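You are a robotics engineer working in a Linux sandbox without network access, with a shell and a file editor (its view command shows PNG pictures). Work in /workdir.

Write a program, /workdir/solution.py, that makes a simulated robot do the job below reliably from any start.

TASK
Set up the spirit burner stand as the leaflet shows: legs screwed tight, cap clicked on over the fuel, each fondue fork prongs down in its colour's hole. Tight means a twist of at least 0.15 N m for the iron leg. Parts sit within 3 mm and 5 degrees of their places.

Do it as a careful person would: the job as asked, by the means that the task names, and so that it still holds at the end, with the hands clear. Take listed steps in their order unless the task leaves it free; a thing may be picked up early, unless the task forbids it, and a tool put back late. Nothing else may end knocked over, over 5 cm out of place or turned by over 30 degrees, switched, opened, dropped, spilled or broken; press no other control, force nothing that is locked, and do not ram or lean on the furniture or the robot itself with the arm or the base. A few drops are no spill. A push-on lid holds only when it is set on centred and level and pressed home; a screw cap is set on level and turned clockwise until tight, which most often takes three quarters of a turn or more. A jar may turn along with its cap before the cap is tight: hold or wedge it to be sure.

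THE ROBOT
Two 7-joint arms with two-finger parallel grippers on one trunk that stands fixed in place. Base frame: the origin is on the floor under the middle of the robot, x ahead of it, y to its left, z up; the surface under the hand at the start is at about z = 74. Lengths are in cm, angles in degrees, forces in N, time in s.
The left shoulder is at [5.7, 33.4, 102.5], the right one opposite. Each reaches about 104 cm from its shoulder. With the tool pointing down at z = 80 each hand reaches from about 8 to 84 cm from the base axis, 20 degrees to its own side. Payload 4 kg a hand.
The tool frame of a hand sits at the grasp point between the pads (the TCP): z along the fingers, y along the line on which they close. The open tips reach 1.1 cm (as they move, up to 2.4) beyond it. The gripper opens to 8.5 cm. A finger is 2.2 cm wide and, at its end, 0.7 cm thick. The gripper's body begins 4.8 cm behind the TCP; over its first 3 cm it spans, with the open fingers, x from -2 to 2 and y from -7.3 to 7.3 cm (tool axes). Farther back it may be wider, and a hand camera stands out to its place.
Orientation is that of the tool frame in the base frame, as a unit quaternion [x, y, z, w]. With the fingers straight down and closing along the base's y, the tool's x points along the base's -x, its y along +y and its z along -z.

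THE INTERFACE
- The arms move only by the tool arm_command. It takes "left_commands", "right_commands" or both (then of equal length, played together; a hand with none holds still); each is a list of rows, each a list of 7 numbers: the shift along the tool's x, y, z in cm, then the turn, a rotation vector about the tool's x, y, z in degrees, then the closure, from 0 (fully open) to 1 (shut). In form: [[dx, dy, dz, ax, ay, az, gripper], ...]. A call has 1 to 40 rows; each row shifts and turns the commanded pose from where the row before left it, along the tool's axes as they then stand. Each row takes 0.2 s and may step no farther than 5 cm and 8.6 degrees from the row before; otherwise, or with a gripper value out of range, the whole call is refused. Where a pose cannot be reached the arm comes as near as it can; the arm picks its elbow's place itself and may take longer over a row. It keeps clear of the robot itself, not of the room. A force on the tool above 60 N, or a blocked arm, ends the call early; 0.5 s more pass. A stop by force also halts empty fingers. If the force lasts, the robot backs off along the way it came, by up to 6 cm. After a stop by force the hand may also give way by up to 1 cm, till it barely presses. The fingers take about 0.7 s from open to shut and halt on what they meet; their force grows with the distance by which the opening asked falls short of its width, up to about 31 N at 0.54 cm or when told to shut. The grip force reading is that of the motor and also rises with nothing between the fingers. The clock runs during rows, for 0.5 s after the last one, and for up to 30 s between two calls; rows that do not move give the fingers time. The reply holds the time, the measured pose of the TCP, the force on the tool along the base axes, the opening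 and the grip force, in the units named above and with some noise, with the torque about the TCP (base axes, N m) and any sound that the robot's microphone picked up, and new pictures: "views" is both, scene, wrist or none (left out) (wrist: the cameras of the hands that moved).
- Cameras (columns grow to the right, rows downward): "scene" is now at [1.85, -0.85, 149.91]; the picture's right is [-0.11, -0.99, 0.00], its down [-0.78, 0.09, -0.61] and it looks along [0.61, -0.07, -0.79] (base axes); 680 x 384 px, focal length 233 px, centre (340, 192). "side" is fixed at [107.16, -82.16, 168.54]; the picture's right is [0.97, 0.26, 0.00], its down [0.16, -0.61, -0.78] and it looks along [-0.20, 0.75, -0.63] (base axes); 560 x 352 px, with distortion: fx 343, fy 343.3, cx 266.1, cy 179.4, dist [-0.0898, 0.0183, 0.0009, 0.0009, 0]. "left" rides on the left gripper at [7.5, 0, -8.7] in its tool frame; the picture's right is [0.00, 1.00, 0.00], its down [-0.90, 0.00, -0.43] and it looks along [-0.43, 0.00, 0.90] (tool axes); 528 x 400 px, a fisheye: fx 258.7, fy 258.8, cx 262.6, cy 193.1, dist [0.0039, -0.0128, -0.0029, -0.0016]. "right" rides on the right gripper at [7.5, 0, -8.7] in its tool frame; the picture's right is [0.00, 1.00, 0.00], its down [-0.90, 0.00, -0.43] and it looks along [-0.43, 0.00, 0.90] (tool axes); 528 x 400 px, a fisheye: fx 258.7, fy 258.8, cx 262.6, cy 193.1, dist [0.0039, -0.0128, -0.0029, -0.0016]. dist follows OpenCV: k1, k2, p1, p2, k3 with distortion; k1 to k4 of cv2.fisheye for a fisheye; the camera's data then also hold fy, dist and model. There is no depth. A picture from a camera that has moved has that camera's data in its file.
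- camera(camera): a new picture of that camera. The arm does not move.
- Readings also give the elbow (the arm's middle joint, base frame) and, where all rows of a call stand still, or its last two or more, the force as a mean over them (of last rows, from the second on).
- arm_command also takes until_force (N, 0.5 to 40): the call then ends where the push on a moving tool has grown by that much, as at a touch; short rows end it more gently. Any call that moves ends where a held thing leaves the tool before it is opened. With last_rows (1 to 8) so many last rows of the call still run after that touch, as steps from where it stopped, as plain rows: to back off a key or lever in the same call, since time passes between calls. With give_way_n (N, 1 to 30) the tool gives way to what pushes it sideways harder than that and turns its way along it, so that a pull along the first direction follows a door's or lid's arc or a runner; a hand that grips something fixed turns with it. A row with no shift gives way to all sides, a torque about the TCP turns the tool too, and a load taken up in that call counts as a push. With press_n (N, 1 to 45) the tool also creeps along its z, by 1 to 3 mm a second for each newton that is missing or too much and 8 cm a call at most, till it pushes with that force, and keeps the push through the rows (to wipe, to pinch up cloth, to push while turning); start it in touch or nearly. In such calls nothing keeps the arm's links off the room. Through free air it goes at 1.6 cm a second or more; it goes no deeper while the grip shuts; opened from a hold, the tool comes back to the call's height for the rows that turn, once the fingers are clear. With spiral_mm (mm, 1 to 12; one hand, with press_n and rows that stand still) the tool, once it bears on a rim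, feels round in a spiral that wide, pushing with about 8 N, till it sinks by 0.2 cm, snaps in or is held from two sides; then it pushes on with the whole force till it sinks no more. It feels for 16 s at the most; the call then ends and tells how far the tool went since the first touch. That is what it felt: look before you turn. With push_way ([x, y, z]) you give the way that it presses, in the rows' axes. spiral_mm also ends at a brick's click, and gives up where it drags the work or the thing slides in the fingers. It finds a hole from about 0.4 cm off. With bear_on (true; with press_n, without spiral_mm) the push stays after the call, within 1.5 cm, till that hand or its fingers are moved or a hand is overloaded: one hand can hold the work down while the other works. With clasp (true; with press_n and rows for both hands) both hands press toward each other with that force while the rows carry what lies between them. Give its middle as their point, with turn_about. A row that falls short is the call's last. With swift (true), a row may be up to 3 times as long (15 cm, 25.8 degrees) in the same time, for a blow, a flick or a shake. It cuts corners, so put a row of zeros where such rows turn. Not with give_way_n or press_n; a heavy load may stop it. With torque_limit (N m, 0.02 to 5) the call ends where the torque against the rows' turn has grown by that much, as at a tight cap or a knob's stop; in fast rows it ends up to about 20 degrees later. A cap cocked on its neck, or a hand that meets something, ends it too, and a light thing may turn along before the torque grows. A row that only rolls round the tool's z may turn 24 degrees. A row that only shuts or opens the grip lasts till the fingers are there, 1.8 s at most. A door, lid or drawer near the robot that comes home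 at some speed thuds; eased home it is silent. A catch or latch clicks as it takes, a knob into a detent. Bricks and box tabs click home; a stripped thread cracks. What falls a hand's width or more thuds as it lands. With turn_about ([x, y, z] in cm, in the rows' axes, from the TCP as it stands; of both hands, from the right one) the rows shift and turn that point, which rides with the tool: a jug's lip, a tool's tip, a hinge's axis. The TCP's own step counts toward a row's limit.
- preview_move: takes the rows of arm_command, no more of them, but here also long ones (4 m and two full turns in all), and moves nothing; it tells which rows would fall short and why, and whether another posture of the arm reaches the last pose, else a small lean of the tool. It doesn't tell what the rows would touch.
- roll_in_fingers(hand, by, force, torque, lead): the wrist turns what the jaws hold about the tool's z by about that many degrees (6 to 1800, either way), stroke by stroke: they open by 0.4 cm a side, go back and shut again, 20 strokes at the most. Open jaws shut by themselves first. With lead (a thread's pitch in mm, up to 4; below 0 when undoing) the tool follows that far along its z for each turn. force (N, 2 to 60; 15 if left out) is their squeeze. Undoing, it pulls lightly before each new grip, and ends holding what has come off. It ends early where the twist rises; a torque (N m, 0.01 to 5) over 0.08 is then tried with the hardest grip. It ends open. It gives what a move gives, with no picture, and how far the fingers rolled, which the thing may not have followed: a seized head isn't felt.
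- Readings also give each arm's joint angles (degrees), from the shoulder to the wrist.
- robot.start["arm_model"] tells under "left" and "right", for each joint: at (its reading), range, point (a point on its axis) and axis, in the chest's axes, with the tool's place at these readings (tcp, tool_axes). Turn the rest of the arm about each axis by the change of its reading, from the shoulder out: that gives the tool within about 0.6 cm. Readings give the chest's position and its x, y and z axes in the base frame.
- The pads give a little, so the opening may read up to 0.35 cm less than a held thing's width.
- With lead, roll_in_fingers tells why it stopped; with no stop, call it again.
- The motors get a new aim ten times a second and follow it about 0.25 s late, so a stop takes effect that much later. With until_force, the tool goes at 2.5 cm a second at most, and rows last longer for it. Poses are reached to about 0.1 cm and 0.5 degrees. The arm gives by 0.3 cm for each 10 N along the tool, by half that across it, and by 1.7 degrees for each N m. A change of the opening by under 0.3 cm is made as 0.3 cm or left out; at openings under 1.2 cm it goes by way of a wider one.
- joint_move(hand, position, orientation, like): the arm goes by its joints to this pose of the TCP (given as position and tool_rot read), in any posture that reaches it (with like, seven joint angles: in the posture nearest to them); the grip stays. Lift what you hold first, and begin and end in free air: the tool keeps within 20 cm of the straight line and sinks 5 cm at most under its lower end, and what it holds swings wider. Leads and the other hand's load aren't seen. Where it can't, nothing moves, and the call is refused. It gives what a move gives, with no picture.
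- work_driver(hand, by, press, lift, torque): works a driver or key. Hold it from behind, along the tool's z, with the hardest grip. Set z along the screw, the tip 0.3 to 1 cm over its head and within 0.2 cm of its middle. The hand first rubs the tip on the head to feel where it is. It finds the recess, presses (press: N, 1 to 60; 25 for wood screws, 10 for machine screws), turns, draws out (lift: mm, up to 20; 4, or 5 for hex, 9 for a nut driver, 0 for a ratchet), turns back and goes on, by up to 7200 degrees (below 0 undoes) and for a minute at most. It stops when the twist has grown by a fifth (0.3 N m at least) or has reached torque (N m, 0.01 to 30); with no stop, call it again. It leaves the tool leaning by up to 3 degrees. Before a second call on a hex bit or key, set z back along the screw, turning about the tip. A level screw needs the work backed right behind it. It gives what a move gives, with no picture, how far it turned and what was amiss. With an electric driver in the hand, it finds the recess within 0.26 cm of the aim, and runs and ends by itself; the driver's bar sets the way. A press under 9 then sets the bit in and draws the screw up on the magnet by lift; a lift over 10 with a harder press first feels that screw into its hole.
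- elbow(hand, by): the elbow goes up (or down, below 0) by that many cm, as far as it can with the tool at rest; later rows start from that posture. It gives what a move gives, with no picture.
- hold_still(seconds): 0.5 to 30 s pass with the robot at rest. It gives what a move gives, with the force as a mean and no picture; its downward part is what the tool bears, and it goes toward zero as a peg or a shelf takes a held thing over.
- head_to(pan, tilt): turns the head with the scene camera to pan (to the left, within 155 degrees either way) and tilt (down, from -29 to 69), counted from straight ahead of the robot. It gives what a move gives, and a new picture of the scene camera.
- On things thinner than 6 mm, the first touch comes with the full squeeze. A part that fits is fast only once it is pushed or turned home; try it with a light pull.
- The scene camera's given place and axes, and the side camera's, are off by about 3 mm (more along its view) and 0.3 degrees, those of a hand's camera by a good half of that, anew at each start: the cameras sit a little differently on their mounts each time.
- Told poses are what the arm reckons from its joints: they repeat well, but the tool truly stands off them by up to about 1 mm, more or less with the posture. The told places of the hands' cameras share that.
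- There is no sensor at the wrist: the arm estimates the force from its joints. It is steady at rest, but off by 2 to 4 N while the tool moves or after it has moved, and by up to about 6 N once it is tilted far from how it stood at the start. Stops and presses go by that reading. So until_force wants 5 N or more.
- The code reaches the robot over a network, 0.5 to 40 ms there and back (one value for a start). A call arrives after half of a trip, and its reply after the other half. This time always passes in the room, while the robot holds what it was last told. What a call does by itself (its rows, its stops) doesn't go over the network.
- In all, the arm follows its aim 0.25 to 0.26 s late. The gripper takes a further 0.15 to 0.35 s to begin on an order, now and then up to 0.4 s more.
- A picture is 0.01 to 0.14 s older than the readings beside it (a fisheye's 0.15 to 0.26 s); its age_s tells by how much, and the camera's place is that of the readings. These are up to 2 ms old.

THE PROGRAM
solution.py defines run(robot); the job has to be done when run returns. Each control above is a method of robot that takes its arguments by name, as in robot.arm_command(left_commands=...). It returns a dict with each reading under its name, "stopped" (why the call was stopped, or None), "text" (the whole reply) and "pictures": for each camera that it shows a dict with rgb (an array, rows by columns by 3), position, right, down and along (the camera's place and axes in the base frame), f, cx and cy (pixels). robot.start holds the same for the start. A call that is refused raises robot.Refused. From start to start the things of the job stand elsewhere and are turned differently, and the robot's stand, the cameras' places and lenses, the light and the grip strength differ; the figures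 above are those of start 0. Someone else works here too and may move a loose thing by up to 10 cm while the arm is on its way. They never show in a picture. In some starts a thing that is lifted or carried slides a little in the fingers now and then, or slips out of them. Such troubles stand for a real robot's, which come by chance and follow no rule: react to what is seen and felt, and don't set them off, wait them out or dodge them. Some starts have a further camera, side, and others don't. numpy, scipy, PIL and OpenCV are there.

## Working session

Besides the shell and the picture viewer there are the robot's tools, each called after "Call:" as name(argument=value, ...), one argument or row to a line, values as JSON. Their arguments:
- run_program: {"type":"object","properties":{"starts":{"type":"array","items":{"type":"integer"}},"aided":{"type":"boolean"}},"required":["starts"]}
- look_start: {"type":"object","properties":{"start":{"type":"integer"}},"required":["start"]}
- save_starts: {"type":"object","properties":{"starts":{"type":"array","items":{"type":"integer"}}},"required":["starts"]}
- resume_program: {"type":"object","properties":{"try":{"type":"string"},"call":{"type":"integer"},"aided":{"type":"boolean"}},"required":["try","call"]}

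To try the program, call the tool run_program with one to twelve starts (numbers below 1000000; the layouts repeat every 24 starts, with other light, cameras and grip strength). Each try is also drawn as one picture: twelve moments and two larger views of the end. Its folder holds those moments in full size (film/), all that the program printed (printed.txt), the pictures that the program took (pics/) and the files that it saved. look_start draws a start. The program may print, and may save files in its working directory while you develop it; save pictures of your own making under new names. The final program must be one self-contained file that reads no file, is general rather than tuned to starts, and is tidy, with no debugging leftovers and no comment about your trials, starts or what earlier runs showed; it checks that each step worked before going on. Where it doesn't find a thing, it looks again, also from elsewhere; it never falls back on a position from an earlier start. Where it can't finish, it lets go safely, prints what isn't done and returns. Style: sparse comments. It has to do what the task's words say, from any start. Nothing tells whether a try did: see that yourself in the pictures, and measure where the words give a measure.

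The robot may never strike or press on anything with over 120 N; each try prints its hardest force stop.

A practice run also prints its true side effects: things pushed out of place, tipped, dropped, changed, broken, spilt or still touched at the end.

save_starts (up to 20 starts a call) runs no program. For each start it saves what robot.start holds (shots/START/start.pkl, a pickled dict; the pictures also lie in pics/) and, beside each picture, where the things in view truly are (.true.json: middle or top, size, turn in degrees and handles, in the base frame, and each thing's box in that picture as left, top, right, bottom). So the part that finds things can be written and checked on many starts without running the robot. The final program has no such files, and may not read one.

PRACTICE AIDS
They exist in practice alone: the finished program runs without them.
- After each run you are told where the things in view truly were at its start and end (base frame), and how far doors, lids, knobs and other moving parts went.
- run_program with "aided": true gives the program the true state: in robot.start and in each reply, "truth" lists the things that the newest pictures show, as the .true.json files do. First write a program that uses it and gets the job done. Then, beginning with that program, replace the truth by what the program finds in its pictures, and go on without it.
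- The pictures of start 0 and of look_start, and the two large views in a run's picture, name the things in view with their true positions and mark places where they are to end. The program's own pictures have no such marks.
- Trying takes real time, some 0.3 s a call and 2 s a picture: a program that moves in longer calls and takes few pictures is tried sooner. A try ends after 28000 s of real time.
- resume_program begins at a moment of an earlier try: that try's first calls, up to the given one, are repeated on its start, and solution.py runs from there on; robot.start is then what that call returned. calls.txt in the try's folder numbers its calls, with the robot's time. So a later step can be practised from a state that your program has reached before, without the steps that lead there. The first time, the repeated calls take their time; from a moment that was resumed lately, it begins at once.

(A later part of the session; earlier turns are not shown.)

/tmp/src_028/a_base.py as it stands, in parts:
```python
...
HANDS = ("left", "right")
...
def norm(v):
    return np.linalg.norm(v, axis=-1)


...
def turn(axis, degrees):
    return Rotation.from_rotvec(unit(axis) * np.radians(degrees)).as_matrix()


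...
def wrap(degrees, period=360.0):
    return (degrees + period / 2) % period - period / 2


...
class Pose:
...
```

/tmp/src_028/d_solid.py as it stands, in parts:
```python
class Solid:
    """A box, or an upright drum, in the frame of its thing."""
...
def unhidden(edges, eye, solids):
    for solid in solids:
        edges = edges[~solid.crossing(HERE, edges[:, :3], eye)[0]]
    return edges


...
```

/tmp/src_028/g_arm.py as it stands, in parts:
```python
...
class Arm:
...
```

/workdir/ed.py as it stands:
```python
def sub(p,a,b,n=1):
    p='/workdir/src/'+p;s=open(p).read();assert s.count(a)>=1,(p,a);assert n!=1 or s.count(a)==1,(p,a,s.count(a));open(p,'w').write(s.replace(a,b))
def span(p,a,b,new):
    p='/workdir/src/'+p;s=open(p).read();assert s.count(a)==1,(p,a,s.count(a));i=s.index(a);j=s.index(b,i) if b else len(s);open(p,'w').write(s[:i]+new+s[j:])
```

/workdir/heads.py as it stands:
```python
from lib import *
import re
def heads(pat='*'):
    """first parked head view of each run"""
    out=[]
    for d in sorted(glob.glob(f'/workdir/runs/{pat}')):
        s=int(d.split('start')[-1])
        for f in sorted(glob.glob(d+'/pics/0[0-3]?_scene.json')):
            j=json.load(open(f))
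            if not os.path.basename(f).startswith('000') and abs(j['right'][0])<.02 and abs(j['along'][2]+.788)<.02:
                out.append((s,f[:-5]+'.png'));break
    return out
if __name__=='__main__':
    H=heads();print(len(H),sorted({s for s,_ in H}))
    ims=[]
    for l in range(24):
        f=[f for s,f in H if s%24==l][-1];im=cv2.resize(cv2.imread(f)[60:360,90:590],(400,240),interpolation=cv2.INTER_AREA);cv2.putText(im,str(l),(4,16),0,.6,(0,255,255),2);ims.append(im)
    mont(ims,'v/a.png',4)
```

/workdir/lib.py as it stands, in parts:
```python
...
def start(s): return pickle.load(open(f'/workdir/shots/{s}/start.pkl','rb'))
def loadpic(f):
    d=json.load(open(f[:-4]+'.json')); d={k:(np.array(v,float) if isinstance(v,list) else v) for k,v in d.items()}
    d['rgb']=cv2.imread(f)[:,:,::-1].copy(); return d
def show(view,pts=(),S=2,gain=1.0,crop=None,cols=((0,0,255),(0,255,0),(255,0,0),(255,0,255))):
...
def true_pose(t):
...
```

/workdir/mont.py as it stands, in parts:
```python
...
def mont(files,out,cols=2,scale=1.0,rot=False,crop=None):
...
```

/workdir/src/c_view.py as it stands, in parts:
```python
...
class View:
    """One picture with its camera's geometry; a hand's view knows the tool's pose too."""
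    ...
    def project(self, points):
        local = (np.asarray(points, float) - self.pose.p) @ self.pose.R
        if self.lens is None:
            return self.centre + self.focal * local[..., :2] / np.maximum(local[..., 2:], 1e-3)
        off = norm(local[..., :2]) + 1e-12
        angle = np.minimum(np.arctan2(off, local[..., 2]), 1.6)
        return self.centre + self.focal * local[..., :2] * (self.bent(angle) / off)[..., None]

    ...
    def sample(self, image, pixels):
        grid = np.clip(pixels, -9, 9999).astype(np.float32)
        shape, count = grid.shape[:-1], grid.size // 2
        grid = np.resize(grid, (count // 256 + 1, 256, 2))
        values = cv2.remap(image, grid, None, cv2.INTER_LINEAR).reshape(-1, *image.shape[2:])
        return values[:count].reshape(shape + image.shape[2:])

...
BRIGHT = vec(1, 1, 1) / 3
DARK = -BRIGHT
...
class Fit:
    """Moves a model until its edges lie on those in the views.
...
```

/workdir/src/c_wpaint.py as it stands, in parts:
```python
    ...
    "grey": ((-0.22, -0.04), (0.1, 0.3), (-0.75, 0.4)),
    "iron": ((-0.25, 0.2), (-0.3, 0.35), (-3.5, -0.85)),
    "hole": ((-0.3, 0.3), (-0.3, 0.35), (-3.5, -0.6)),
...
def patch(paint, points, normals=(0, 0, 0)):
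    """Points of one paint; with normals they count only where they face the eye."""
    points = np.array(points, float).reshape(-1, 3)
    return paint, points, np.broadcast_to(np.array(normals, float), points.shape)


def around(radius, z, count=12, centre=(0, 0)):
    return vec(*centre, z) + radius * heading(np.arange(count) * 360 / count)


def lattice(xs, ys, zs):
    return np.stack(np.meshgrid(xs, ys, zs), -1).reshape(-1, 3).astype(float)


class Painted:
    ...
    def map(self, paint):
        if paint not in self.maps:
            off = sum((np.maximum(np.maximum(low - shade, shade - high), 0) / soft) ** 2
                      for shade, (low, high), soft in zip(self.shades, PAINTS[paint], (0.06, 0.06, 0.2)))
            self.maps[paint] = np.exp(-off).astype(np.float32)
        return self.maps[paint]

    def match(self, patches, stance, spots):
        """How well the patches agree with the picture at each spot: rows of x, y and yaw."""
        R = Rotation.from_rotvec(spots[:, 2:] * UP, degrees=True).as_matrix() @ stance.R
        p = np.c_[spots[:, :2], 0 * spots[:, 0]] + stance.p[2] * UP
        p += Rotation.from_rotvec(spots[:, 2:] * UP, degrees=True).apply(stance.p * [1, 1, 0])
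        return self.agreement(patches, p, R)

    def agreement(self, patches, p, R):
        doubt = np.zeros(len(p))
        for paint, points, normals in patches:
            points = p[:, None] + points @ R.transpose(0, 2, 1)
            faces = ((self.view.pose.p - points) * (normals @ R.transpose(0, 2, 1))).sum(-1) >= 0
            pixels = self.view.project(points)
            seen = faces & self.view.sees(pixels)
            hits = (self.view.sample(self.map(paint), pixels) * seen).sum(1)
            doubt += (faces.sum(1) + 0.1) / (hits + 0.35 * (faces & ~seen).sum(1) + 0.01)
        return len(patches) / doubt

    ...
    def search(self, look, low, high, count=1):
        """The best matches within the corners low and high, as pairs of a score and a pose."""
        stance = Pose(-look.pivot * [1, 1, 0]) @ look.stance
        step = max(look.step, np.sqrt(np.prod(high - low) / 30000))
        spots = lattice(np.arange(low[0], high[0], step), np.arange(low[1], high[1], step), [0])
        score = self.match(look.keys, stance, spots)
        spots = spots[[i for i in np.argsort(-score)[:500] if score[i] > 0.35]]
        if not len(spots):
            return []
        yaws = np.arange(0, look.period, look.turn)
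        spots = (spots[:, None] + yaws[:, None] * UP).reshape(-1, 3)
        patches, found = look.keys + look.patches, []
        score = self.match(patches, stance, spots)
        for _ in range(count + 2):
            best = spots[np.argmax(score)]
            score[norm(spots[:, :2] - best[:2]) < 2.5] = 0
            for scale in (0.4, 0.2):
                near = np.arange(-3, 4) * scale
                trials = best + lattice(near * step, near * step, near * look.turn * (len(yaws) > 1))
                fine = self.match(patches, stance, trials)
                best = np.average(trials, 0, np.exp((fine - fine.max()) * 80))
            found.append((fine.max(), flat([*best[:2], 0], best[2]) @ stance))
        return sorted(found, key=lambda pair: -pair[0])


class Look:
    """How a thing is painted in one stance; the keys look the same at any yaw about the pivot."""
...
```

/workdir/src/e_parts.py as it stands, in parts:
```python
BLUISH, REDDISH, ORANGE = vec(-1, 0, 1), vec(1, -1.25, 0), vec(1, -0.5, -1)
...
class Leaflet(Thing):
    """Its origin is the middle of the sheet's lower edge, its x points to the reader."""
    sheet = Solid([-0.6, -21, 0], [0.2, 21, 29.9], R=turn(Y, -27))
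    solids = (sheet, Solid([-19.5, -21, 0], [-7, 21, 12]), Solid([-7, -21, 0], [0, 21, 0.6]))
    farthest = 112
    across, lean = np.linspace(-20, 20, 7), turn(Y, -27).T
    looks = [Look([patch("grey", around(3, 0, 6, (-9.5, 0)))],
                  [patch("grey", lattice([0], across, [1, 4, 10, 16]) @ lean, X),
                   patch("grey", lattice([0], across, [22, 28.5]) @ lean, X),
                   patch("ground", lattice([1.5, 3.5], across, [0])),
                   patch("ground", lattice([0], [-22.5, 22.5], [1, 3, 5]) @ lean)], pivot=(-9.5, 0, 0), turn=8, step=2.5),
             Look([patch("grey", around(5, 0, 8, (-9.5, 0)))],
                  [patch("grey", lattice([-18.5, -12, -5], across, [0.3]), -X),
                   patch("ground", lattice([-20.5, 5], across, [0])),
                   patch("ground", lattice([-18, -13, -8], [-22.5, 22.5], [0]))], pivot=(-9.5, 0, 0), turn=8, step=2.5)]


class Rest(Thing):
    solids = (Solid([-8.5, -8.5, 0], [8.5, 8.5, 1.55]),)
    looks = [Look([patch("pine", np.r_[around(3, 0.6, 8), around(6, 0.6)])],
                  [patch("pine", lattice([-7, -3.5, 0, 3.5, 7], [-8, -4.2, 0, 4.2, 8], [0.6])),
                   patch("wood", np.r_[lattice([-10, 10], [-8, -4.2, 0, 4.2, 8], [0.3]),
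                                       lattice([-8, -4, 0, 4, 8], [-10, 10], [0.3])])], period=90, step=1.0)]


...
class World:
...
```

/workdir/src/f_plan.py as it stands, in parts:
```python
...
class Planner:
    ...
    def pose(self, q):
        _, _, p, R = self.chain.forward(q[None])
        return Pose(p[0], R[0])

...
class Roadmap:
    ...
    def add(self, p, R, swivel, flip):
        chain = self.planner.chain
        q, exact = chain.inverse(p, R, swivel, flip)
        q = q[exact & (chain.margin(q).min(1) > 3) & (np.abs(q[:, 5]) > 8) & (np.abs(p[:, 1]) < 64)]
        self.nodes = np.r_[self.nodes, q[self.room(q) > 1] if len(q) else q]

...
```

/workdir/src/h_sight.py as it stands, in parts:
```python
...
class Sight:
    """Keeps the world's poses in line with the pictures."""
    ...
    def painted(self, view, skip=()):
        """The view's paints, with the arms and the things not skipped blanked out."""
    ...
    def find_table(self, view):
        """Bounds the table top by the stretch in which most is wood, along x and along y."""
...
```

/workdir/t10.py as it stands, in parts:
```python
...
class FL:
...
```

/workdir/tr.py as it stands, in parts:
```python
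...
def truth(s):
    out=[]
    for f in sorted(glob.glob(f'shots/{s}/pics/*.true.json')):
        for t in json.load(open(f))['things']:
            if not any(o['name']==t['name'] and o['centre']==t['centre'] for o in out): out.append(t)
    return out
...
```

Call:
save_starts(
  starts=[1048,1049,1050,1051,1052,1053,1054,1055,1056,1057,1058,1059,1060,1061,1062,1063,1064,1065,1066,1067],
)

```text
shots/1048: start.pkl, pics/000_scene.true.json, pics/000_right.true.json, pics/000_left.true.json, pics/000_side.true.json
shots/1049: start.pkl, pics/000_scene.true.json, pics/000_right.true.json, pics/000_left.true.json, pics/000_side.true.json
shots/1050: start.pkl, pics/000_scene.true.json, pics/000_right.true.json, pics/000_left.true.json, pics/000_side.true.json
shots/1051: start.pkl, pics/000_scene.true.json, pics/000_right.true.json, pics/000_left.true.json, pics/000_side.true.json
shots/1052: start.pkl, pics/000_scene.true.json, pics/000_right.true.json, pics/000_left.true.json, pics/000_side.true.json
shots/1053: start.pkl, pics/000_scene.true.json, pics/000_right.true.json, pics/000_left.true.json, pics/000_side.true.json
shots/1054: start.pkl, pics/000_scene.true.json, pics/000_right.true.json, pics/000_left.true.json, pics/000_side.true.json
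shots/1055: start.pkl, pics/000_scene.true.json, pics/000_right.true.json, pics/000_left.true.json, pics/000_side.true.json
shots/1056: start.pkl, pics/000_scene.true.json, pics/000_right.true.json, pics/000_left.true.json, pics/000_side.true.json
shots/1057: start.pkl, pics/000_scene.true.json, pics/000_right.true.json, pics/000_left.true.json, pics/000_side.true.json
shots/1058: start.pkl, pics/000_scene.true.json, pics/000_right.true.json, pics/000_left.true.json, pics/000_side.true.json
shots/1059: start.pkl, pics/000_scene.true.json, pics/000_right.true.json, pics/000_left.true.json, pics/000_side.true.json
shots/1060: start.pkl, pics/000_scene.true.json, pics/000_right.true.json, pics/000_left.true.json, pics/000_side.true.json
shots/1061: start.pkl, pics/000_scene.true.json, pics/000_right.true.json, pics/000_left.true.json, pics/000_side.true.json
shots/1062: start.pkl, pics/000_scene.true.json, pics/000_right.true.json, pics/000_left.true.json, pics/000_side.true.json
shots/1063: start.pkl, pics/000_scene.true.json, pics/000_right.true.json, pics/000_left.true.json, pics/000_side.true.json
shots/1064: start.pkl, pics/000_scene.true.json, pics/000_right.true.json, pics/000_left.true.json, pics/000_side.true.json
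shots/1065: start.pkl, pics/000_scene.true.json, pics/000_right.true.json, pics/000_left.true.json, pics/000_side.true.json
shots/1066: start.pkl, pics/000_scene.true.json, pics/000_right.true.json, pics/000_left.true.json, pics/000_side.true.json
shots/1067: start.pkl, pics/000_scene.true.json, pics/000_right.true.json, pics/000_left.true.json, pics/000_side.true.json
```

Call:
save_starts(
  starts=[1068,1069,1070,1071,1072,1073,1074,1075,1076,1077,1078,1079,1080,1081,1082,1083,1084,1085,1086,1087],
)

```text
shots/1068: start.pkl, pics/000_scene.true.json, pics/000_right.true.json, pics/000_left.true.json, pics/000_side.true.json
shots/1069: start.pkl, pics/000_scene.true.json, pics/000_right.true.json, pics/000_left.true.json, pics/000_side.true.json
shots/1070: start.pkl, pics/000_scene.true.json, pics/000_right.true.json, pics/000_left.true.json, pics/000_side.true.json
shots/1071: start.pkl, pics/000_scene.true.json, pics/000_right.true.json, pics/000_left.true.json, pics/000_side.true.json
shots/1072: start.pkl, pics/000_scene.true.json, pics/000_right.true.json, pics/000_left.true.json, pics/000_side.true.json
shots/1073: start.pkl, pics/000_scene.true.json, pics/000_right.true.json, pics/000_left.true.json, pics/000_side.true.json
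shots/1074: start.pkl, pics/000_scene.true.json, pics/000_right.true.json, pics/000_left.true.json, pics/000_side.true.json
shots/1075: start.pkl, pics/000_scene.true.json, pics/000_right.true.json, pics/000_left.true.json, pics/000_side.true.json
shots/1076: start.pkl, pics/000_scene.true.json, pics/000_right.true.json, pics/000_left.true.json, pics/000_side.true.json
shots/1077: start.pkl, pics/000_scene.true.json, pics/000_right.true.json, pics/000_left.true.json, pics/000_side.true.json
shots/1078: start.pkl, pics/000_scene.true.json, pics/000_right.true.json, pics/000_left.true.json, pics/000_side.true.json
shots/1079: start.pkl, pics/000_scene.true.json, pics/000_right.true.json, pics/000_left.true.json, pics/000_side.true.json
shots/1080: start.pkl, pics/000_scene.true.json, pics/000_right.true.json, pics/000_left.true.json, pics/000_side.true.json
shots/1081: start.pkl, pics/000_scene.true.json, pics/000_right.true.json, pics/000_left.true.json, pics/000_side.true.json
shots/1082: start.pkl, pics/000_scene.true.json, pics/000_right.true.json, pics/000_left.true.json, pics/000_side.true.json
shots/1083: start.pkl, pics/000_scene.true.json, pics/000_right.true.json, pics/000_left.true.json, pics/000_side.true.json
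shots/1084: start.pkl, pics/000_scene.true.json, pics/000_right.true.json, pics/000_left.true.json, pics/000_side.true.json
shots/1085: start.pkl, pics/000_scene.true.json, pics/000_right.true.json, pics/000_left.true.json, pics/000_side.true.json
shots/1086: start.pkl, pics/000_scene.true.json, pics/000_right.true.json, pics/000_left.true.json, pics/000_side.true.json
shots/1087: start.pkl, pics/000_scene.true.json, pics/000_right.true.json, pics/000_left.true.json, pics/000_side.true.json
```

Call:
save_starts(
  starts=[1088,1089,1090,1091,1092,1093,1094,1095,1096,1097,1098,1099,1100,1101,1102,1103,1104,1105,1106,1107],
)

```text
shots/1088: start.pkl, pics/000_scene.true.json, pics/000_right.true.json, pics/000_left.true.json, pics/000_side.true.json
shots/1089: start.pkl, pics/000_scene.true.json, pics/000_right.true.json, pics/000_left.true.json, pics/000_side.true.json
shots/1090: start.pkl, pics/000_scene.true.json, pics/000_right.true.json, pics/000_left.true.json, pics/000_side.true.json
shots/1091: start.pkl, pics/000_scene.true.json, pics/000_right.true.json, pics/000_left.true.json, pics/000_side.true.json
shots/1092: start.pkl, pics/000_scene.true.json, pics/000_right.true.json, pics/000_left.true.json, pics/000_side.true.json
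shots/1093: start.pkl, pics/000_scene.true.json, pics/000_right.true.json, pics/000_left.true.json, pics/000_side.true.json
shots/1094: start.pkl, pics/000_scene.true.json, pics/000_right.true.json, pics/000_left.true.json, pics/000_side.true.json
shots/1095: start.pkl, pics/000_scene.true.json, pics/000_right.true.json, pics/000_left.true.json, pics/000_side.true.json
shots/1096: start.pkl, pics/000_scene.true.json, pics/000_right.true.json, pics/000_left.true.json, pics/000_side.true.json
shots/1097: start.pkl, pics/000_scene.true.json, pics/000_right.true.json, pics/000_left.true.json, pics/000_side.true.json
shots/1098: start.pkl, pics/000_scene.true.json, pics/000_right.true.json, pics/000_left.true.json, pics/000_side.true.json
shots/1099: start.pkl, pics/000_scene.true.json, pics/000_right.true.json, pics/000_left.true.json, pics/000_side.true.json
shots/1100: start.pkl, pics/000_scene.true.json, pics/000_right.true.json, pics/000_left.true.json, pics/000_side.true.json
shots/1101: start.pkl, pics/000_scene.true.json, pics/000_right.true.json, pics/000_left.true.json, pics/000_side.true.json
shots/1102: start.pkl, pics/000_scene.true.json, pics/000_right.true.json, pics/000_left.true.json, pics/000_side.true.json
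shots/1103: start.pkl, pics/000_scene.true.json, pics/000_right.true.json, pics/000_left.true.json, pics/000_side.true.json
shots/1104: start.pkl, pics/000_scene.true.json, pics/000_right.true.json, pics/000_left.true.json, pics/000_side.true.json
shots/1105: start.pkl, pics/000_scene.true.json, pics/000_right.true.json, pics/000_left.true.json, pics/000_side.true.json
shots/1106: start.pkl, pics/000_scene.true.json, pics/000_right.true.json, pics/000_left.true.json, pics/000_side.true.json
shots/1107: start.pkl, pics/000_scene.true.json, pics/000_right.true.json, pics/000_left.true.json, pics/000_side.true.json
```

Call:
save_starts(
  starts=[1108,1109,1110,1111,1112,1113,1114,1115,1116,1117,1118,1119,1120,1121,1122,1123,1124,1125,1126,1127],
)

```text
shots/1108: start.pkl, pics/000_scene.true.json, pics/000_right.true.json, pics/000_left.true.json, pics/000_side.true.json
shots/1109: start.pkl, pics/000_scene.true.json, pics/000_right.true.json, pics/000_left.true.json, pics/000_side.true.json
shots/1110: start.pkl, pics/000_scene.true.json, pics/000_right.true.json, pics/000_left.true.json, pics/000_side.true.json
shots/1111: start.pkl, pics/000_scene.true.json, pics/000_right.true.json, pics/000_left.true.json, pics/000_side.true.json
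shots/1112: start.pkl, pics/000_scene.true.json, pics/000_right.true.json, pics/000_left.true.json, pics/000_side.true.json
shots/1113: start.pkl, pics/000_scene.true.json, pics/000_right.true.json, pics/000_left.true.json, pics/000_side.true.json
shots/1114: start.pkl, pics/000_scene.true.json, pics/000_right.true.json, pics/000_left.true.json, pics/000_side.true.json
shots/1115: start.pkl, pics/000_scene.true.json, pics/000_right.true.json, pics/000_left.true.json, pics/000_side.true.json
shots/1116: start.pkl, pics/000_scene.true.json, pics/000_right.true.json, pics/000_left.true.json, pics/000_side.true.json
shots/1117: start.pkl, pics/000_scene.true.json, pics/000_right.true.json, pics/000_left.true.json, pics/000_side.true.json
shots/1118: start.pkl, pics/000_scene.true.json, pics/000_right.true.json, pics/000_left.true.json, pics/000_side.true.json
shots/1119: start.pkl, pics/000_scene.true.json, pics/000_right.true.json, pics/000_left.true.json, pics/000_side.true.json
shots/1120: start.pkl, pics/000_scene.true.json, pics/000_right.true.json, pics/000_left.true.json, pics/000_side.true.json
shots/1121: start.pkl, pics/000_scene.true.json, pics/000_right.true.json, pics/000_left.true.json, pics/000_side.true.json
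shots/1122: start.pkl, pics/000_scene.true.json, pics/000_right.true.json, pics/000_left.true.json, pics/000_side.true.json
shots/1123: start.pkl, pics/000_scene.true.json, pics/000_right.true.json, pics/000_left.true.json, pics/000_side.true.json
shots/1124: start.pkl, pics/000_scene.true.json, pics/000_right.true.json, pics/000_left.true.json, pics/000_side.true.json
shots/1125: start.pkl, pics/000_scene.true.json, pics/000_right.true.json, pics/000_left.true.json, pics/000_side.true.json
shots/1126: start.pkl, pics/000_scene.true.json, pics/000_right.true.json, pics/000_left.true.json, pics/000_side.true.json
shots/1127: start.pkl, pics/000_scene.true.json, pics/000_right.true.json, pics/000_left.true.json, pics/000_side.true.json
```

```bash
cd /workdir; cat t10.py | head -40
```

```text
from lib import *
class FL:
    def __init__(s,st): s.readings=dict(st)
def world(s):
    w=World();fill(w,truth(s))
    for k in (s+24,s+48):
        for t in (w.leaflet,w.rest):
            if t.pose is None and k<64: t.pose=getattr(fill(World(),truth(k)),'leaflet' if t is w.leaflet else 'rest').pose
    if w.rest.pose is None: w.rest.pose=flat(at_height(np.mean([f.pose@(13*UP) for f in w.forks],0),74),bearing(w.forks[0].pose.z))
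    L=FL(start(s));A=[Arm(h,L,w) for h in HANDS];A[0].other,A[1].other=A[1],A[0]
    for a in A: L.readings[a.hand+'_joint angles']=a.planner.parked
    w.low,w.high=vec(24,-62),vec(104,62)
    return w,A,Chooser(w,A)
if __name__=='__main__':
  for s in map(int,sys.argv[1:]):
    w,A,C=world(s);B=w.board.pose;out=[];t0=time.time()
    steps=[(w.cup,flat([0,0,2]),9),(w.tin,flat([0,0,2.4]),9),(w.cap,flat([0,0,3.4]),9),*[(l,flat(p),5) for l,p in zip(w.legs,Board.studs)],(w.ring,flat([0,0,10.53]),4),(w.pot,flat([0,0,11.35],230),4),*[(f,flat(Board.holes[f.colour]-4*UP),7) for f in w.forks]]
    for part,home,rise in steps:
        tw=isinstance(part,Leg);G=Goal(part.places(B@home),rise,tw);o=''
        for hop in range(3):
            ly=tw and part.pose.z[2]<.7
            p=None if ly else C.transfer(part,G,True)
            if p: o+=f'{p.arm.hand[0]}{p.cost:.1f}';break
            p=C.staging(part,part.stood if tw else part.laid,ly,G)
            if not p and ly: p=C.staging(part,part.laid,False)
            if not p: o+='FAIL';break
            o+=p.arm.hand[0].upper()+'>';part.pose=p.goal
        part.pose=B@home;out.append(o)
    print(s,'L' if w.leaflet.pose else '-',B.p[:2].round(),' '.join(out),f'{time.time()-t0:.0f}s',flush=True)
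```

```bash
cd /workdir; cat > sv.py <<'E'
from heads import *
from t10 import FL
SH=sorted(int(d.split('/')[-1]) for d in glob.glob('shots/*') if os.path.exists(d+'/start.pkl'))
_ref={}
def ref(l):
    if l not in _ref:
        T=[]
        for s in SH:
            if s%24==l:
                for t in truth(s):
                    if not any(o['name']==t['name'] and norm(np.array(o['centre'])-t['centre'])<.5 for o in T): T.append(t)
        _ref[l]=T
    return _ref[l]
def cases(kind='both'):
    if kind!='shots':
        seen=set()
        for s,f in heads()[::-1]:
            if s in seen: continue
            seen.add(s);w=World();yield f'h{s}',s%24,View(loadpic(f)),w,Sight(w)
    if kind!='heads':
        for s in SH:
            st=start(s);w=World();L=FL(st);yield f's{s}',s%24,View(st['pictures']['scene']),w,Sight(w,[Arm(h,L,w) for h in HANDS])
if __name__=='__main__':
    for l in range(24): print(l,len(ref(l)),[(t['centre'],t['yaw'],t['size']) for t in ref(l) if 'leaflet' in t['name']])
E
python sv.py
```

```text
0 14 []
1 15 [([31.1, -9.5, 87.3], 90.0, [42.0, 19.3, 26.5])]
2 15 [([32.6, -2.9, 87.3], 90.0, [42.0, 19.3, 26.5])]
3 14 []
4 14 []
5 15 [([36.1, -4.5, 87.3], 90.0, [42.0, 19.3, 26.5])]
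6 15 [([36.1, -4.5, 87.3], 90.0, [42.0, 19.3, 26.5])]
7 15 [([35.0, -13.4, 87.3], 86.0, [42.0, 19.3, 26.5])]
8 14 []
9 15 [([31.6, -5.8, 87.3], 91.0, [42.0, 19.3, 26.5])]
10 14 []
11 14 []
12 15 [([31.1, -4.5, 87.3], 90.0, [42.0, 19.3, 26.5])]
13 15 [([31.1, -4.5, 87.3], 90.0, [42.0, 19.3, 26.5])]
14 14 []
15 14 []
16 14 []
17 15 [([35.7, -3.9, 87.3], 87.0, [42.0, 19.3, 26.5])]
18 14 []
19 15 [([33.2, -3.5, 87.3], 91.0, [42.0, 19.3, 26.5])]
20 14 []
21 14 []
22 14 []
23 14 []
```

```bash
cd /workdir; cat > t52.py <<'E'
from sv import *
def outline(eye):
    tones=(BRIGHT,BLUISH,DARK)
    sheet=Solid([-0.3,-21,0],[0,21,29.9],R=turn(Y,-27));foot=Solid([-19.3,-21,0],[0,21,0.3])
    return np.r_[sheet.outline(eye,tones,1.5),unhidden(foot.outline(eye,tones,1.5),eye,[sheet])]
ims=[]
for name,l,v,w,S in cases('heads'):
    if name not in('h97','h112','h9','h119','h114','h7'): continue
    S.find_table(v);P=S.painted(v);L=w.leaflet
    c=[m for look in L.looks for m in P.search(look,w.low+2,np.minimum(w.high-2,[112,90]),1)]
    fs=[Fit([v],outline,p,[2,2,0,0,0,6],(12,7,4,2.5),Pose(p@[-9.5,0,0])) for _,p in c]
    print(name,[(round(sc,2),p.p[:2].round().tolist(),round(p.yaw),round(f.score,2),f.count) for (sc,p),f in zip(c,fs)])
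    f=max(fs,key=lambda f:f.matched);E=f.pose@f.edges[:,:3]
    ims.append(show(v,[E[~f.found],E[f.found]],3,crop=(v.project(f.pose@[-9.5,0,8]),110)))
mont(ims,'v/a.png',3)
E
python t52.py
```

```text
h97 [(np.float64(0.63), [42.0, -0.0], 82, np.float64(0.34), 174), (np.float64(0.6), [42.0, -7.0], 82, np.float64(0.26), 149), (np.float64(0.6), [33.0, -1.0], 77, np.float64(0.24), 173), (np.float64(0.9), [94.0, -16.0], 4, np.float64(0.37), 157), (np.float64(0.9), [94.0, -16.0], 4, np.float64(0.38), 157), (np.float64(0.89), [94.0, -15.0], 4, np.float64(0.38), 157)]
h119 [(np.float64(0.89), [83.0, 2.0], -177, np.float64(0.89), 131), (np.float64(0.88), [83.0, 2.0], -177, np.float64(0.89), 131), (np.float64(0.85), [83.0, 12.0], 149, np.float64(0.38), 148), (np.float64(0.83), [102.0, 3.0], 3, np.float64(0.48), 157), (np.float64(0.83), [102.0, 3.0], 4, np.float64(0.49), 157), (np.float64(0.82), [96.0, 15.0], 91, np.float64(0.45), 177)]
h114 [(np.float64(0.93), [91.0, 0.0], 180, np.float64(0.78), 129), (np.float64(0.93), [91.0, -0.0], 180, np.float64(0.78), 129), (np.float64(0.9), [89.0, -2.0], -166, np.float64(0.78), 129), (np.float64(0.84), [109.0, 1.0], 4, np.float64(0.45), 157), (np.float64(0.83), [109.0, 1.0], 3, np.float64(0.45), 157), (np.float64(0.83), [109.0, 1.0], 3, np.float64(0.45), 157)]
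h112 [(np.float64(0.87), [84.0, 1.0], -174, np.float64(0.83), 131), (np.float64(0.86), [83.0, -2.0], -160, np.float64(0.73), 131), (np.float64(0.86), [83.0, -1.0], -163, np.float64(0.73), 131), (np.float64(0.87), [102.0, 3.0], 4, np.float64(0.52), 157), (np.float64(0.86), [102.0, 3.0], 4, np.float64(0.53), 157), (np.float64(0.85), [102.0, 4.0], 9, np.float64(0.52), 157)]
h9 [(np.float64(0.63), [23.0, -18.0], -132, np.float64(0.26), 140), (np.float64(0.63), [23.0, -19.0], -132, np.float64(0.43), 135), (np.float64(0.62), [23.0, -21.0], -132, np.float64(0.38), 136), (np.float64(0.86), [45.0, -5.0], 1, np.float64(0.55), 157), (np.float64(0.85), [45.0, -6.0], 0, np.float64(0.55), 157), (np.float64(0.83), [44.0, -6.0], 2, np.float64(0.55), 157)]
h7 [(np.float64(0.77), [24.0, -13.0], 176, np.float64(0.5), 131), (np.float64(0.72), [24.0, -7.0], 176, np.float64(0.4), 131), (np.float64(0.72), [24.0, -8.0], 176, np.float64(0.45), 131), (np.float64(0.98), [45.0, -13.0], -4, np.float64(0.78), 157), (np.float64(0.98), [45.0, -13.0], -4, np.float64(0.78), 157), (np.float64(0.91), [46.0, -6.0], -4, np.float64(0.64), 157)]
```

View /workdir/v/a.png

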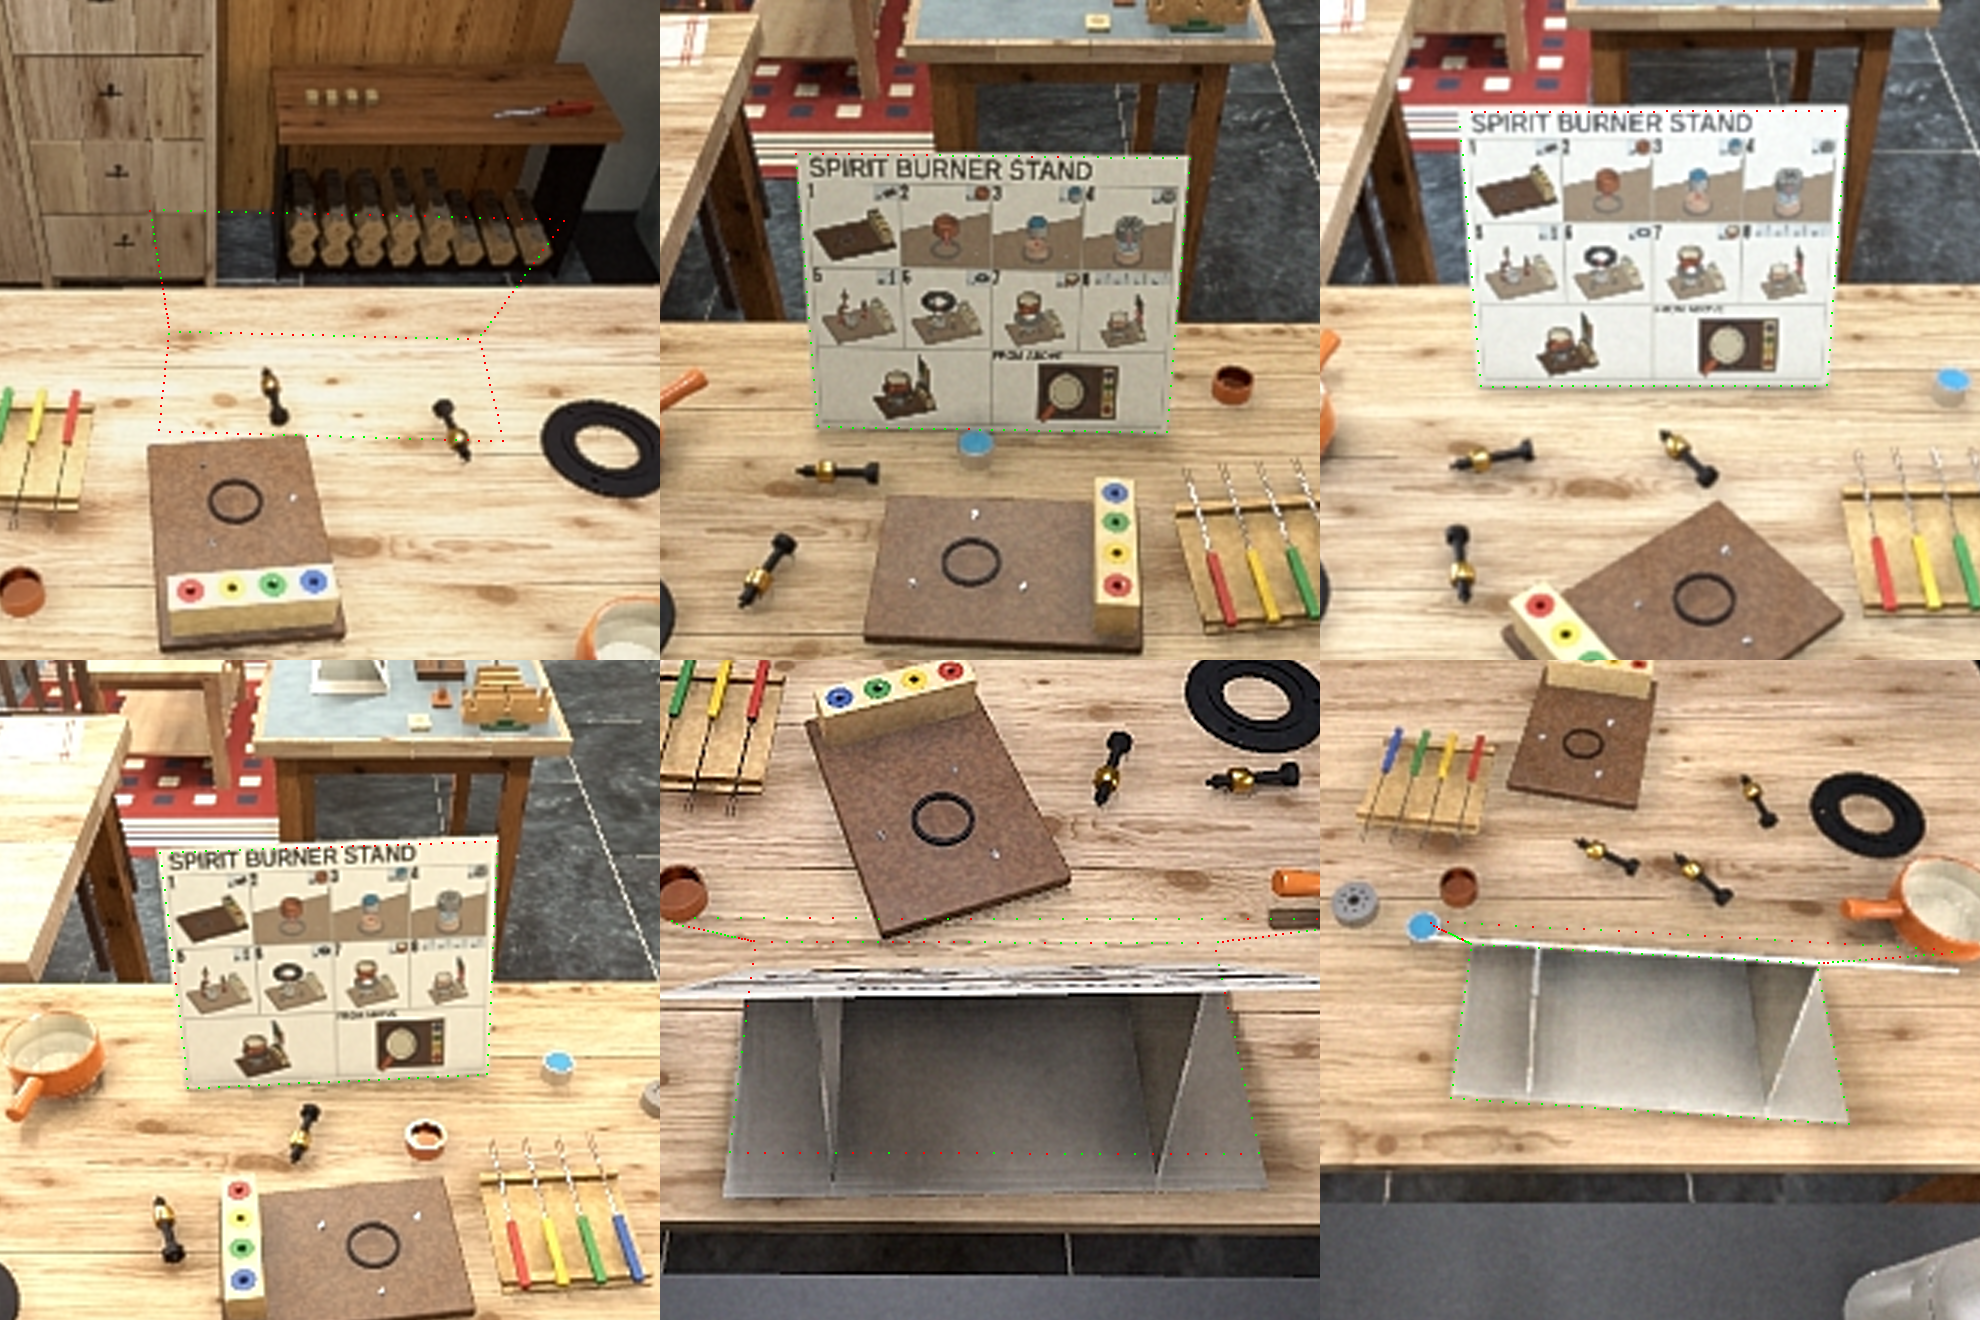

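```bash
cd /workdir; cp -r src /tmp/src_030; cat > t53.py <<'E'
from sv import *
# shades inside the leaflet, by view
for name,l,v,w,S in cases('heads'):
    T=[t for t in ref(l) if 'leaflet' in t['name']]
    if not T: continue
    P=S.painted(v);p=true_pose(T[0])
    def sh(pts): return np.array([np.median(v.sample(s,v.project(p@pts))) for s in P.shades]).round(2)
    print(name,'mid',sh(lattice([-17,-15,-13],[-8,0,8],[0])),'side',sh(lattice([-17,-12,-8],[-19,19],[0])),'back',sh(lattice([-18],[-18,-9,0,9,18],[0])),'out',sh(lattice([-17,-12,-8],[-23,23],[0])),sh(lattice([-21],[-18,-9,0,9,18],[0])))
E
python t53.py
```

```text
h97 mid [-0.03  0.07 -0.54] side [-0.05  0.07 -0.41] back [-0.05  0.09 -0.36] out [ 0.03 -0.03 -0.06] [ 0.11 -0.16 -1.1 ]
h101 mid [-0.08  0.12 -0.2 ] side [-0.09  0.12 -0.1 ] back [-0.09  0.13 -0.09] out [ 0.03 -0.05 -0.1 ] [ 0.07 -0.13 -0.59]
h19 mid [-0.11  0.12 -0.08] side [-0.11  0.13  0.05] back [-0.12  0.14  0.07] out [ 0.02 -0.02 -0.03] [-0.01 -0.01  0.02]
h17 mid [-0.11  0.13  0.06] side [-0.12  0.14  0.14] back [-0.12  0.14  0.22] out [ 0.   -0.02  0.01] [ 0.   -0.02  0.06]
h9 mid [-0.08  0.09 -0.53] side [-0.08  0.1  -0.39] back [-0.1   0.11 -0.34] out [ 0.02 -0.05 -0.16] [ 0.01 -0.02 -0.25]
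h7 mid [-0.11  0.12  0.1 ] side [-0.1  0.1  0. ] back [-0.12  0.13  0.17] out [ 0.01 -0.04 -0.04] [ 0.   -0.02  0.09]
h6 mid [-0.11  0.13 -0.07] side [-0.12  0.14  0.07] back [-0.11  0.14 -0.01] out [ 0.01 -0.04 -0.04] [ 0.01 -0.01 -0.24]
h5 mid [-0.12  0.13 -0.  ] side [-0.12  0.13  0.14] back [-0.12  0.14  0.11] out [ 0.01 -0.04 -0.01] [-0.01 -0.01 -0.16]
h2 mid [-0.11  0.11 -0.13] side [-0.12  0.14 -0.  ] back [-0.11  0.13 -0.04] out [ 0.01 -0.04 -0.08] [ 0.   -0.04 -0.13]
h12 mid [-0.12  0.13  0.01] side [-0.12  0.14  0.12] back [-0.12  0.14  0.14] out [ 0.02 -0.05 -0.02] [-0.    0.02 -0.44]
h1 mid [-0.07  0.08 -0.39] side [-0.07  0.09 -0.29] back [-0.07  0.1  -0.32] out [ 0.03 -0.05 -0.14] [ 0.11 -0.15 -1.11]
h13 mid [-0.13  0.13 -0.04] side [-0.12  0.13  0.11] back [-0.12  0.13  0.06] out [ 0.01 -0.03 -0.02] [ 0.   -0.03 -0.31]
h31 mid [-0.12  0.12 -0.04] side [-0.1   0.09 -0.07] back [-0.11  0.11  0.01] out [ 0.01 -0.03 -0.07] [-0.   -0.02  0.03]
```

```bash
cd /workdir; cat > /tmp/e1.py <<'E'
from ed import *
sub('c_wpaint.py','''    "iron": (''','''    "paper": ((-0.25, -0.02), (0.04, 0.3), (-0.8, 0.45)),
    "iron": (''')
sub('c_wpaint.py','''def around(radius''','''def rim(points, inward, normals):
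    """Points on the edge of something that is bluer or lighter than what lies beside it."""
    return patch("rim", np.r_[points + inward, points - inward], normals)


def around(radius''')
sub('c_wpaint.py','''    def match(self, patches''','''    def shown(self, paint, pixels):
        if paint != "rim":
            return self.view.sample(self.map(paint), pixels)
        if paint not in self.maps:
            red, blue, light = self.shades
            self.maps[paint] = cv2.blur(np.dstack([(blue - red) / 0.14, light / 0.6]), (3, 3))
        inside, outside = np.split(self.view.sample(self.maps[paint], pixels), 2, 1)
        return np.tile(np.clip((inside - outside).max(-1), 0, 1), 2)

    def match(self, patches''')
sub('c_wpaint.py','hits = (self.view.sample(self.map(paint), pixels) * seen)','hits = (self.shown(paint, pixels) * seen)')
sub('c_wpaint.py','np.argsort(-score)[:500]','np.argsort(-score)[:800]')
span('e_parts.py','    across, lean = ','\n\nclass Rest','''    across, lean = np.linspace(-18, 18, 7), turn(Y, -27).T
    face, foot = [patch("paper", lattice([0], across, [1, 4, 22, 28.5]) @ lean, lean[0])], []
    for gap in (2.0, 0.8):
        face += [rim(lattice([0], across, [0]), gap * lean[2], lean[0]), rim(lattice([0], across, [29.9]) @ lean, -gap * lean[2], lean[0])]
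        foot += [rim(lattice([-19.3], across, [0]), gap * X, -X)]
        for side in (1, -1):
            face += [rim(lattice([0], [21 * side], np.linspace(3, 27, 6)) @ lean, -gap * side * Y, lean[0])]
            foot += [rim(lattice(np.linspace(-17.5, -5, 6), [21 * side], [0]), -gap * side * Y, -X)]
    foot += [patch("paper", lattice([-17.5, -12, -6], across, [0.3]), -X), patch("ground", lattice([5], across, [0]))]
    keys = [patch("paper", around(4, 0, 8, (-9.5, 0)))]
    looks = [Look(keys, face, pivot=(-9.5, 0, 0), turn=6, step=2.0), Look(keys, foot, pivot=(-9.5, 0, 0), turn=6, step=2.0)]
''')
E
cat ed.py; PYTHONPATH=. python /tmp/e1.py; sed -n '/^class Leaflet/,/^class Rest/p' src/e_parts.py
cat > t54.py <<'E'
from sv import *
out={}
for name,l,v,w,S in cases(sys.argv[1]):
    S.find_table(v);P=S.painted(v);L=w.leaflet;t0=time.time()
    c=sorted([(sc,i,p) for i,look in enumerate(L.looks) for sc,p in P.search(look,w.low+2,np.minimum(w.high-2,[112,90]),3)],key=lambda m:-m[0])
    out.setdefault(l,[]).append((name,[(sc,i,*p.p[:2],p.yaw) for sc,i,p in c],time.time()-t0))
for l in sorted(out):
    T=[t for t in ref(l) if 'leaflet' in t['name']]
    B=np.array([c[0][2:] for _,c,_ in out[l] if c]);B[:,2]%=360
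    r=np.r_[true_pose(T[0]).p[:2],true_pose(T[0]).yaw] if T else np.median(B,0)
    s=''
    for name,c,t in out[l]:
        e=[norm(np.array(m[2:4])-r[:2])+abs(wrap(m[4]-r[2]))/3 for m in c]
        good=max([m[0] for m,x in zip(c,e) if x<5] or [0]);bad=max([m[0] for m,x in zip(c,e) if x>8] or [0])
        s+=f' {name if good-bad<.1 else ""}{"!" if good<=bad else ""} {good:.2f}/{bad:.2f}({e[0] if e else -1:.0f})'.replace('0.','.').replace('  ',' ')
    print(l,r.round(),s,f'{t:.1f}s')
E
python t54.py heads
```

```text
def sub(p,a,b,n=1):
    p='/workdir/src/'+p;s=open(p).read();assert s.count(a)>=1,(p,a);assert n!=1 or s.count(a)==1,(p,a,s.count(a));open(p,'w').write(s.replace(a,b))
def span(p,a,b,new):
    p='/workdir/src/'+p;s=open(p).read();assert s.count(a)==1,(p,a,s.count(a));i=s.index(a);j=s.index(b,i) if b else len(s);open(p,'w').write(s[:i]+new+s[j:])
class Leaflet(Thing):
    """Its origin is the middle of the sheet's lower edge, its x points to the reader."""
    sheet = Solid([-0.6, -21, 0], [0.2, 21, 29.9], R=turn(Y, -27))
    solids = (sheet, Solid([-19.5, -21, 0], [-7, 21, 12]), Solid([-7, -21, 0], [0, 21, 0.6]))
    farthest = 112
    across, lean = np.linspace(-18, 18, 7), turn(Y, -27).T
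    face, foot = [patch("paper", lattice([0], across, [1, 4, 22, 28.5]) @ lean, lean[0])], []
    for gap in (2.0, 0.8):
        face += [rim(lattice([0], across, [0]), gap * lean[2], lean[0]), rim(lattice([0], across, [29.9]) @ lean, -gap * lean[2], lean[0])]
        foot += [rim(lattice([-19.3], across, [0]), gap * X, -X)]
        for side in (1, -1):
            face += [rim(lattice([0], [21 * side], np.linspace(3, 27, 6)) @ lean, -gap * side * Y, lean[0])]
            foot += [rim(lattice(np.linspace(-17.5, -5, 6), [21 * side], [0]), -gap * side * Y, -X)]
    foot += [patch("paper", lattice([-17.5, -12, -6], across, [0.3]), -X), patch("ground", lattice([5], across, [0]))]
    keys = [patch("paper", around(4, 0, 8, (-9.5, 0)))]
    looks = [Look(keys, face, pivot=(-9.5, 0, 0), turn=6, step=2.0), Look(keys, foot, pivot=(-9.5, 0, 0), turn=6, step=2.0)]


class Rest(Thing):
0 [ 90.  10. 179.]  .90/.73(1) .96/.73(1) 1.7s
1 [ 41. -10.   0.]  .94/.69(2) .96/.71(1) 1.7s
2 [42. -3.  0.]  .98/.68(0) 1.7s
3 [ 85.   5. 179.]  .93/.66(0) 1.4s
4 [ 86.   5. 179.]  .90/.67(1) .96/.67(1) 1.7s
5 [46. -4.  0.]  .99/.83(0) .99/.79(0) 1.6s
6 [46. -4.  0.]  .99/.64(1) 1.6s
7 [ 45. -14.  -4.]  .99/.69(1) .99/.70(0) 1.7s
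8 [ 85.   6. 179.]  .87/.70(0) .87/.70(0) 1.8s
9 [41. -6.  1.]  .98/.71(1) 1.6s
10 [ 85.   5. 179.]  .94/.73(1) .91/.66(1) 1.7s
11 [ 85.  15. 180.]  .89/.70(1) .90/.72(1) 1.6s
12 [41. -4.  0.]  .99/.68(0) 1.6s
13 [41. -4.  0.]  .99/.64(1) 1.6s
14 [ 84.  10. 175.]  .91/.69(0) .90/.67(0) 1.7s
15 [ 86.   5. 179.]  h15 .83/.74(0) 1.6s
16 [ 83.   1. 185.]  h112 .73/.68(2) .87/.70(2) 1.7s
17 [45. -4. -3.]  .99/.69(0) 1.6s
18 [ 91.   1. 178.]  .95/.66(0) .92/.71(0) 1.6s
19 [43. -3.  1.]  .99/.66(0) 1.6s
20 [ 84.  -5. 177.]  .88/.68(0) .93/.65(0) 1.6s
21 [ 90.   0. 178.]  .94/.72(1) .93/.71(1) 1.7s
22 [ 85.   5. 179.]  .95/.66(0) 1.6s
23 [ 83.   2. 182.]  .89/.68(4) h23 .79/.70(4) 1.5s
```

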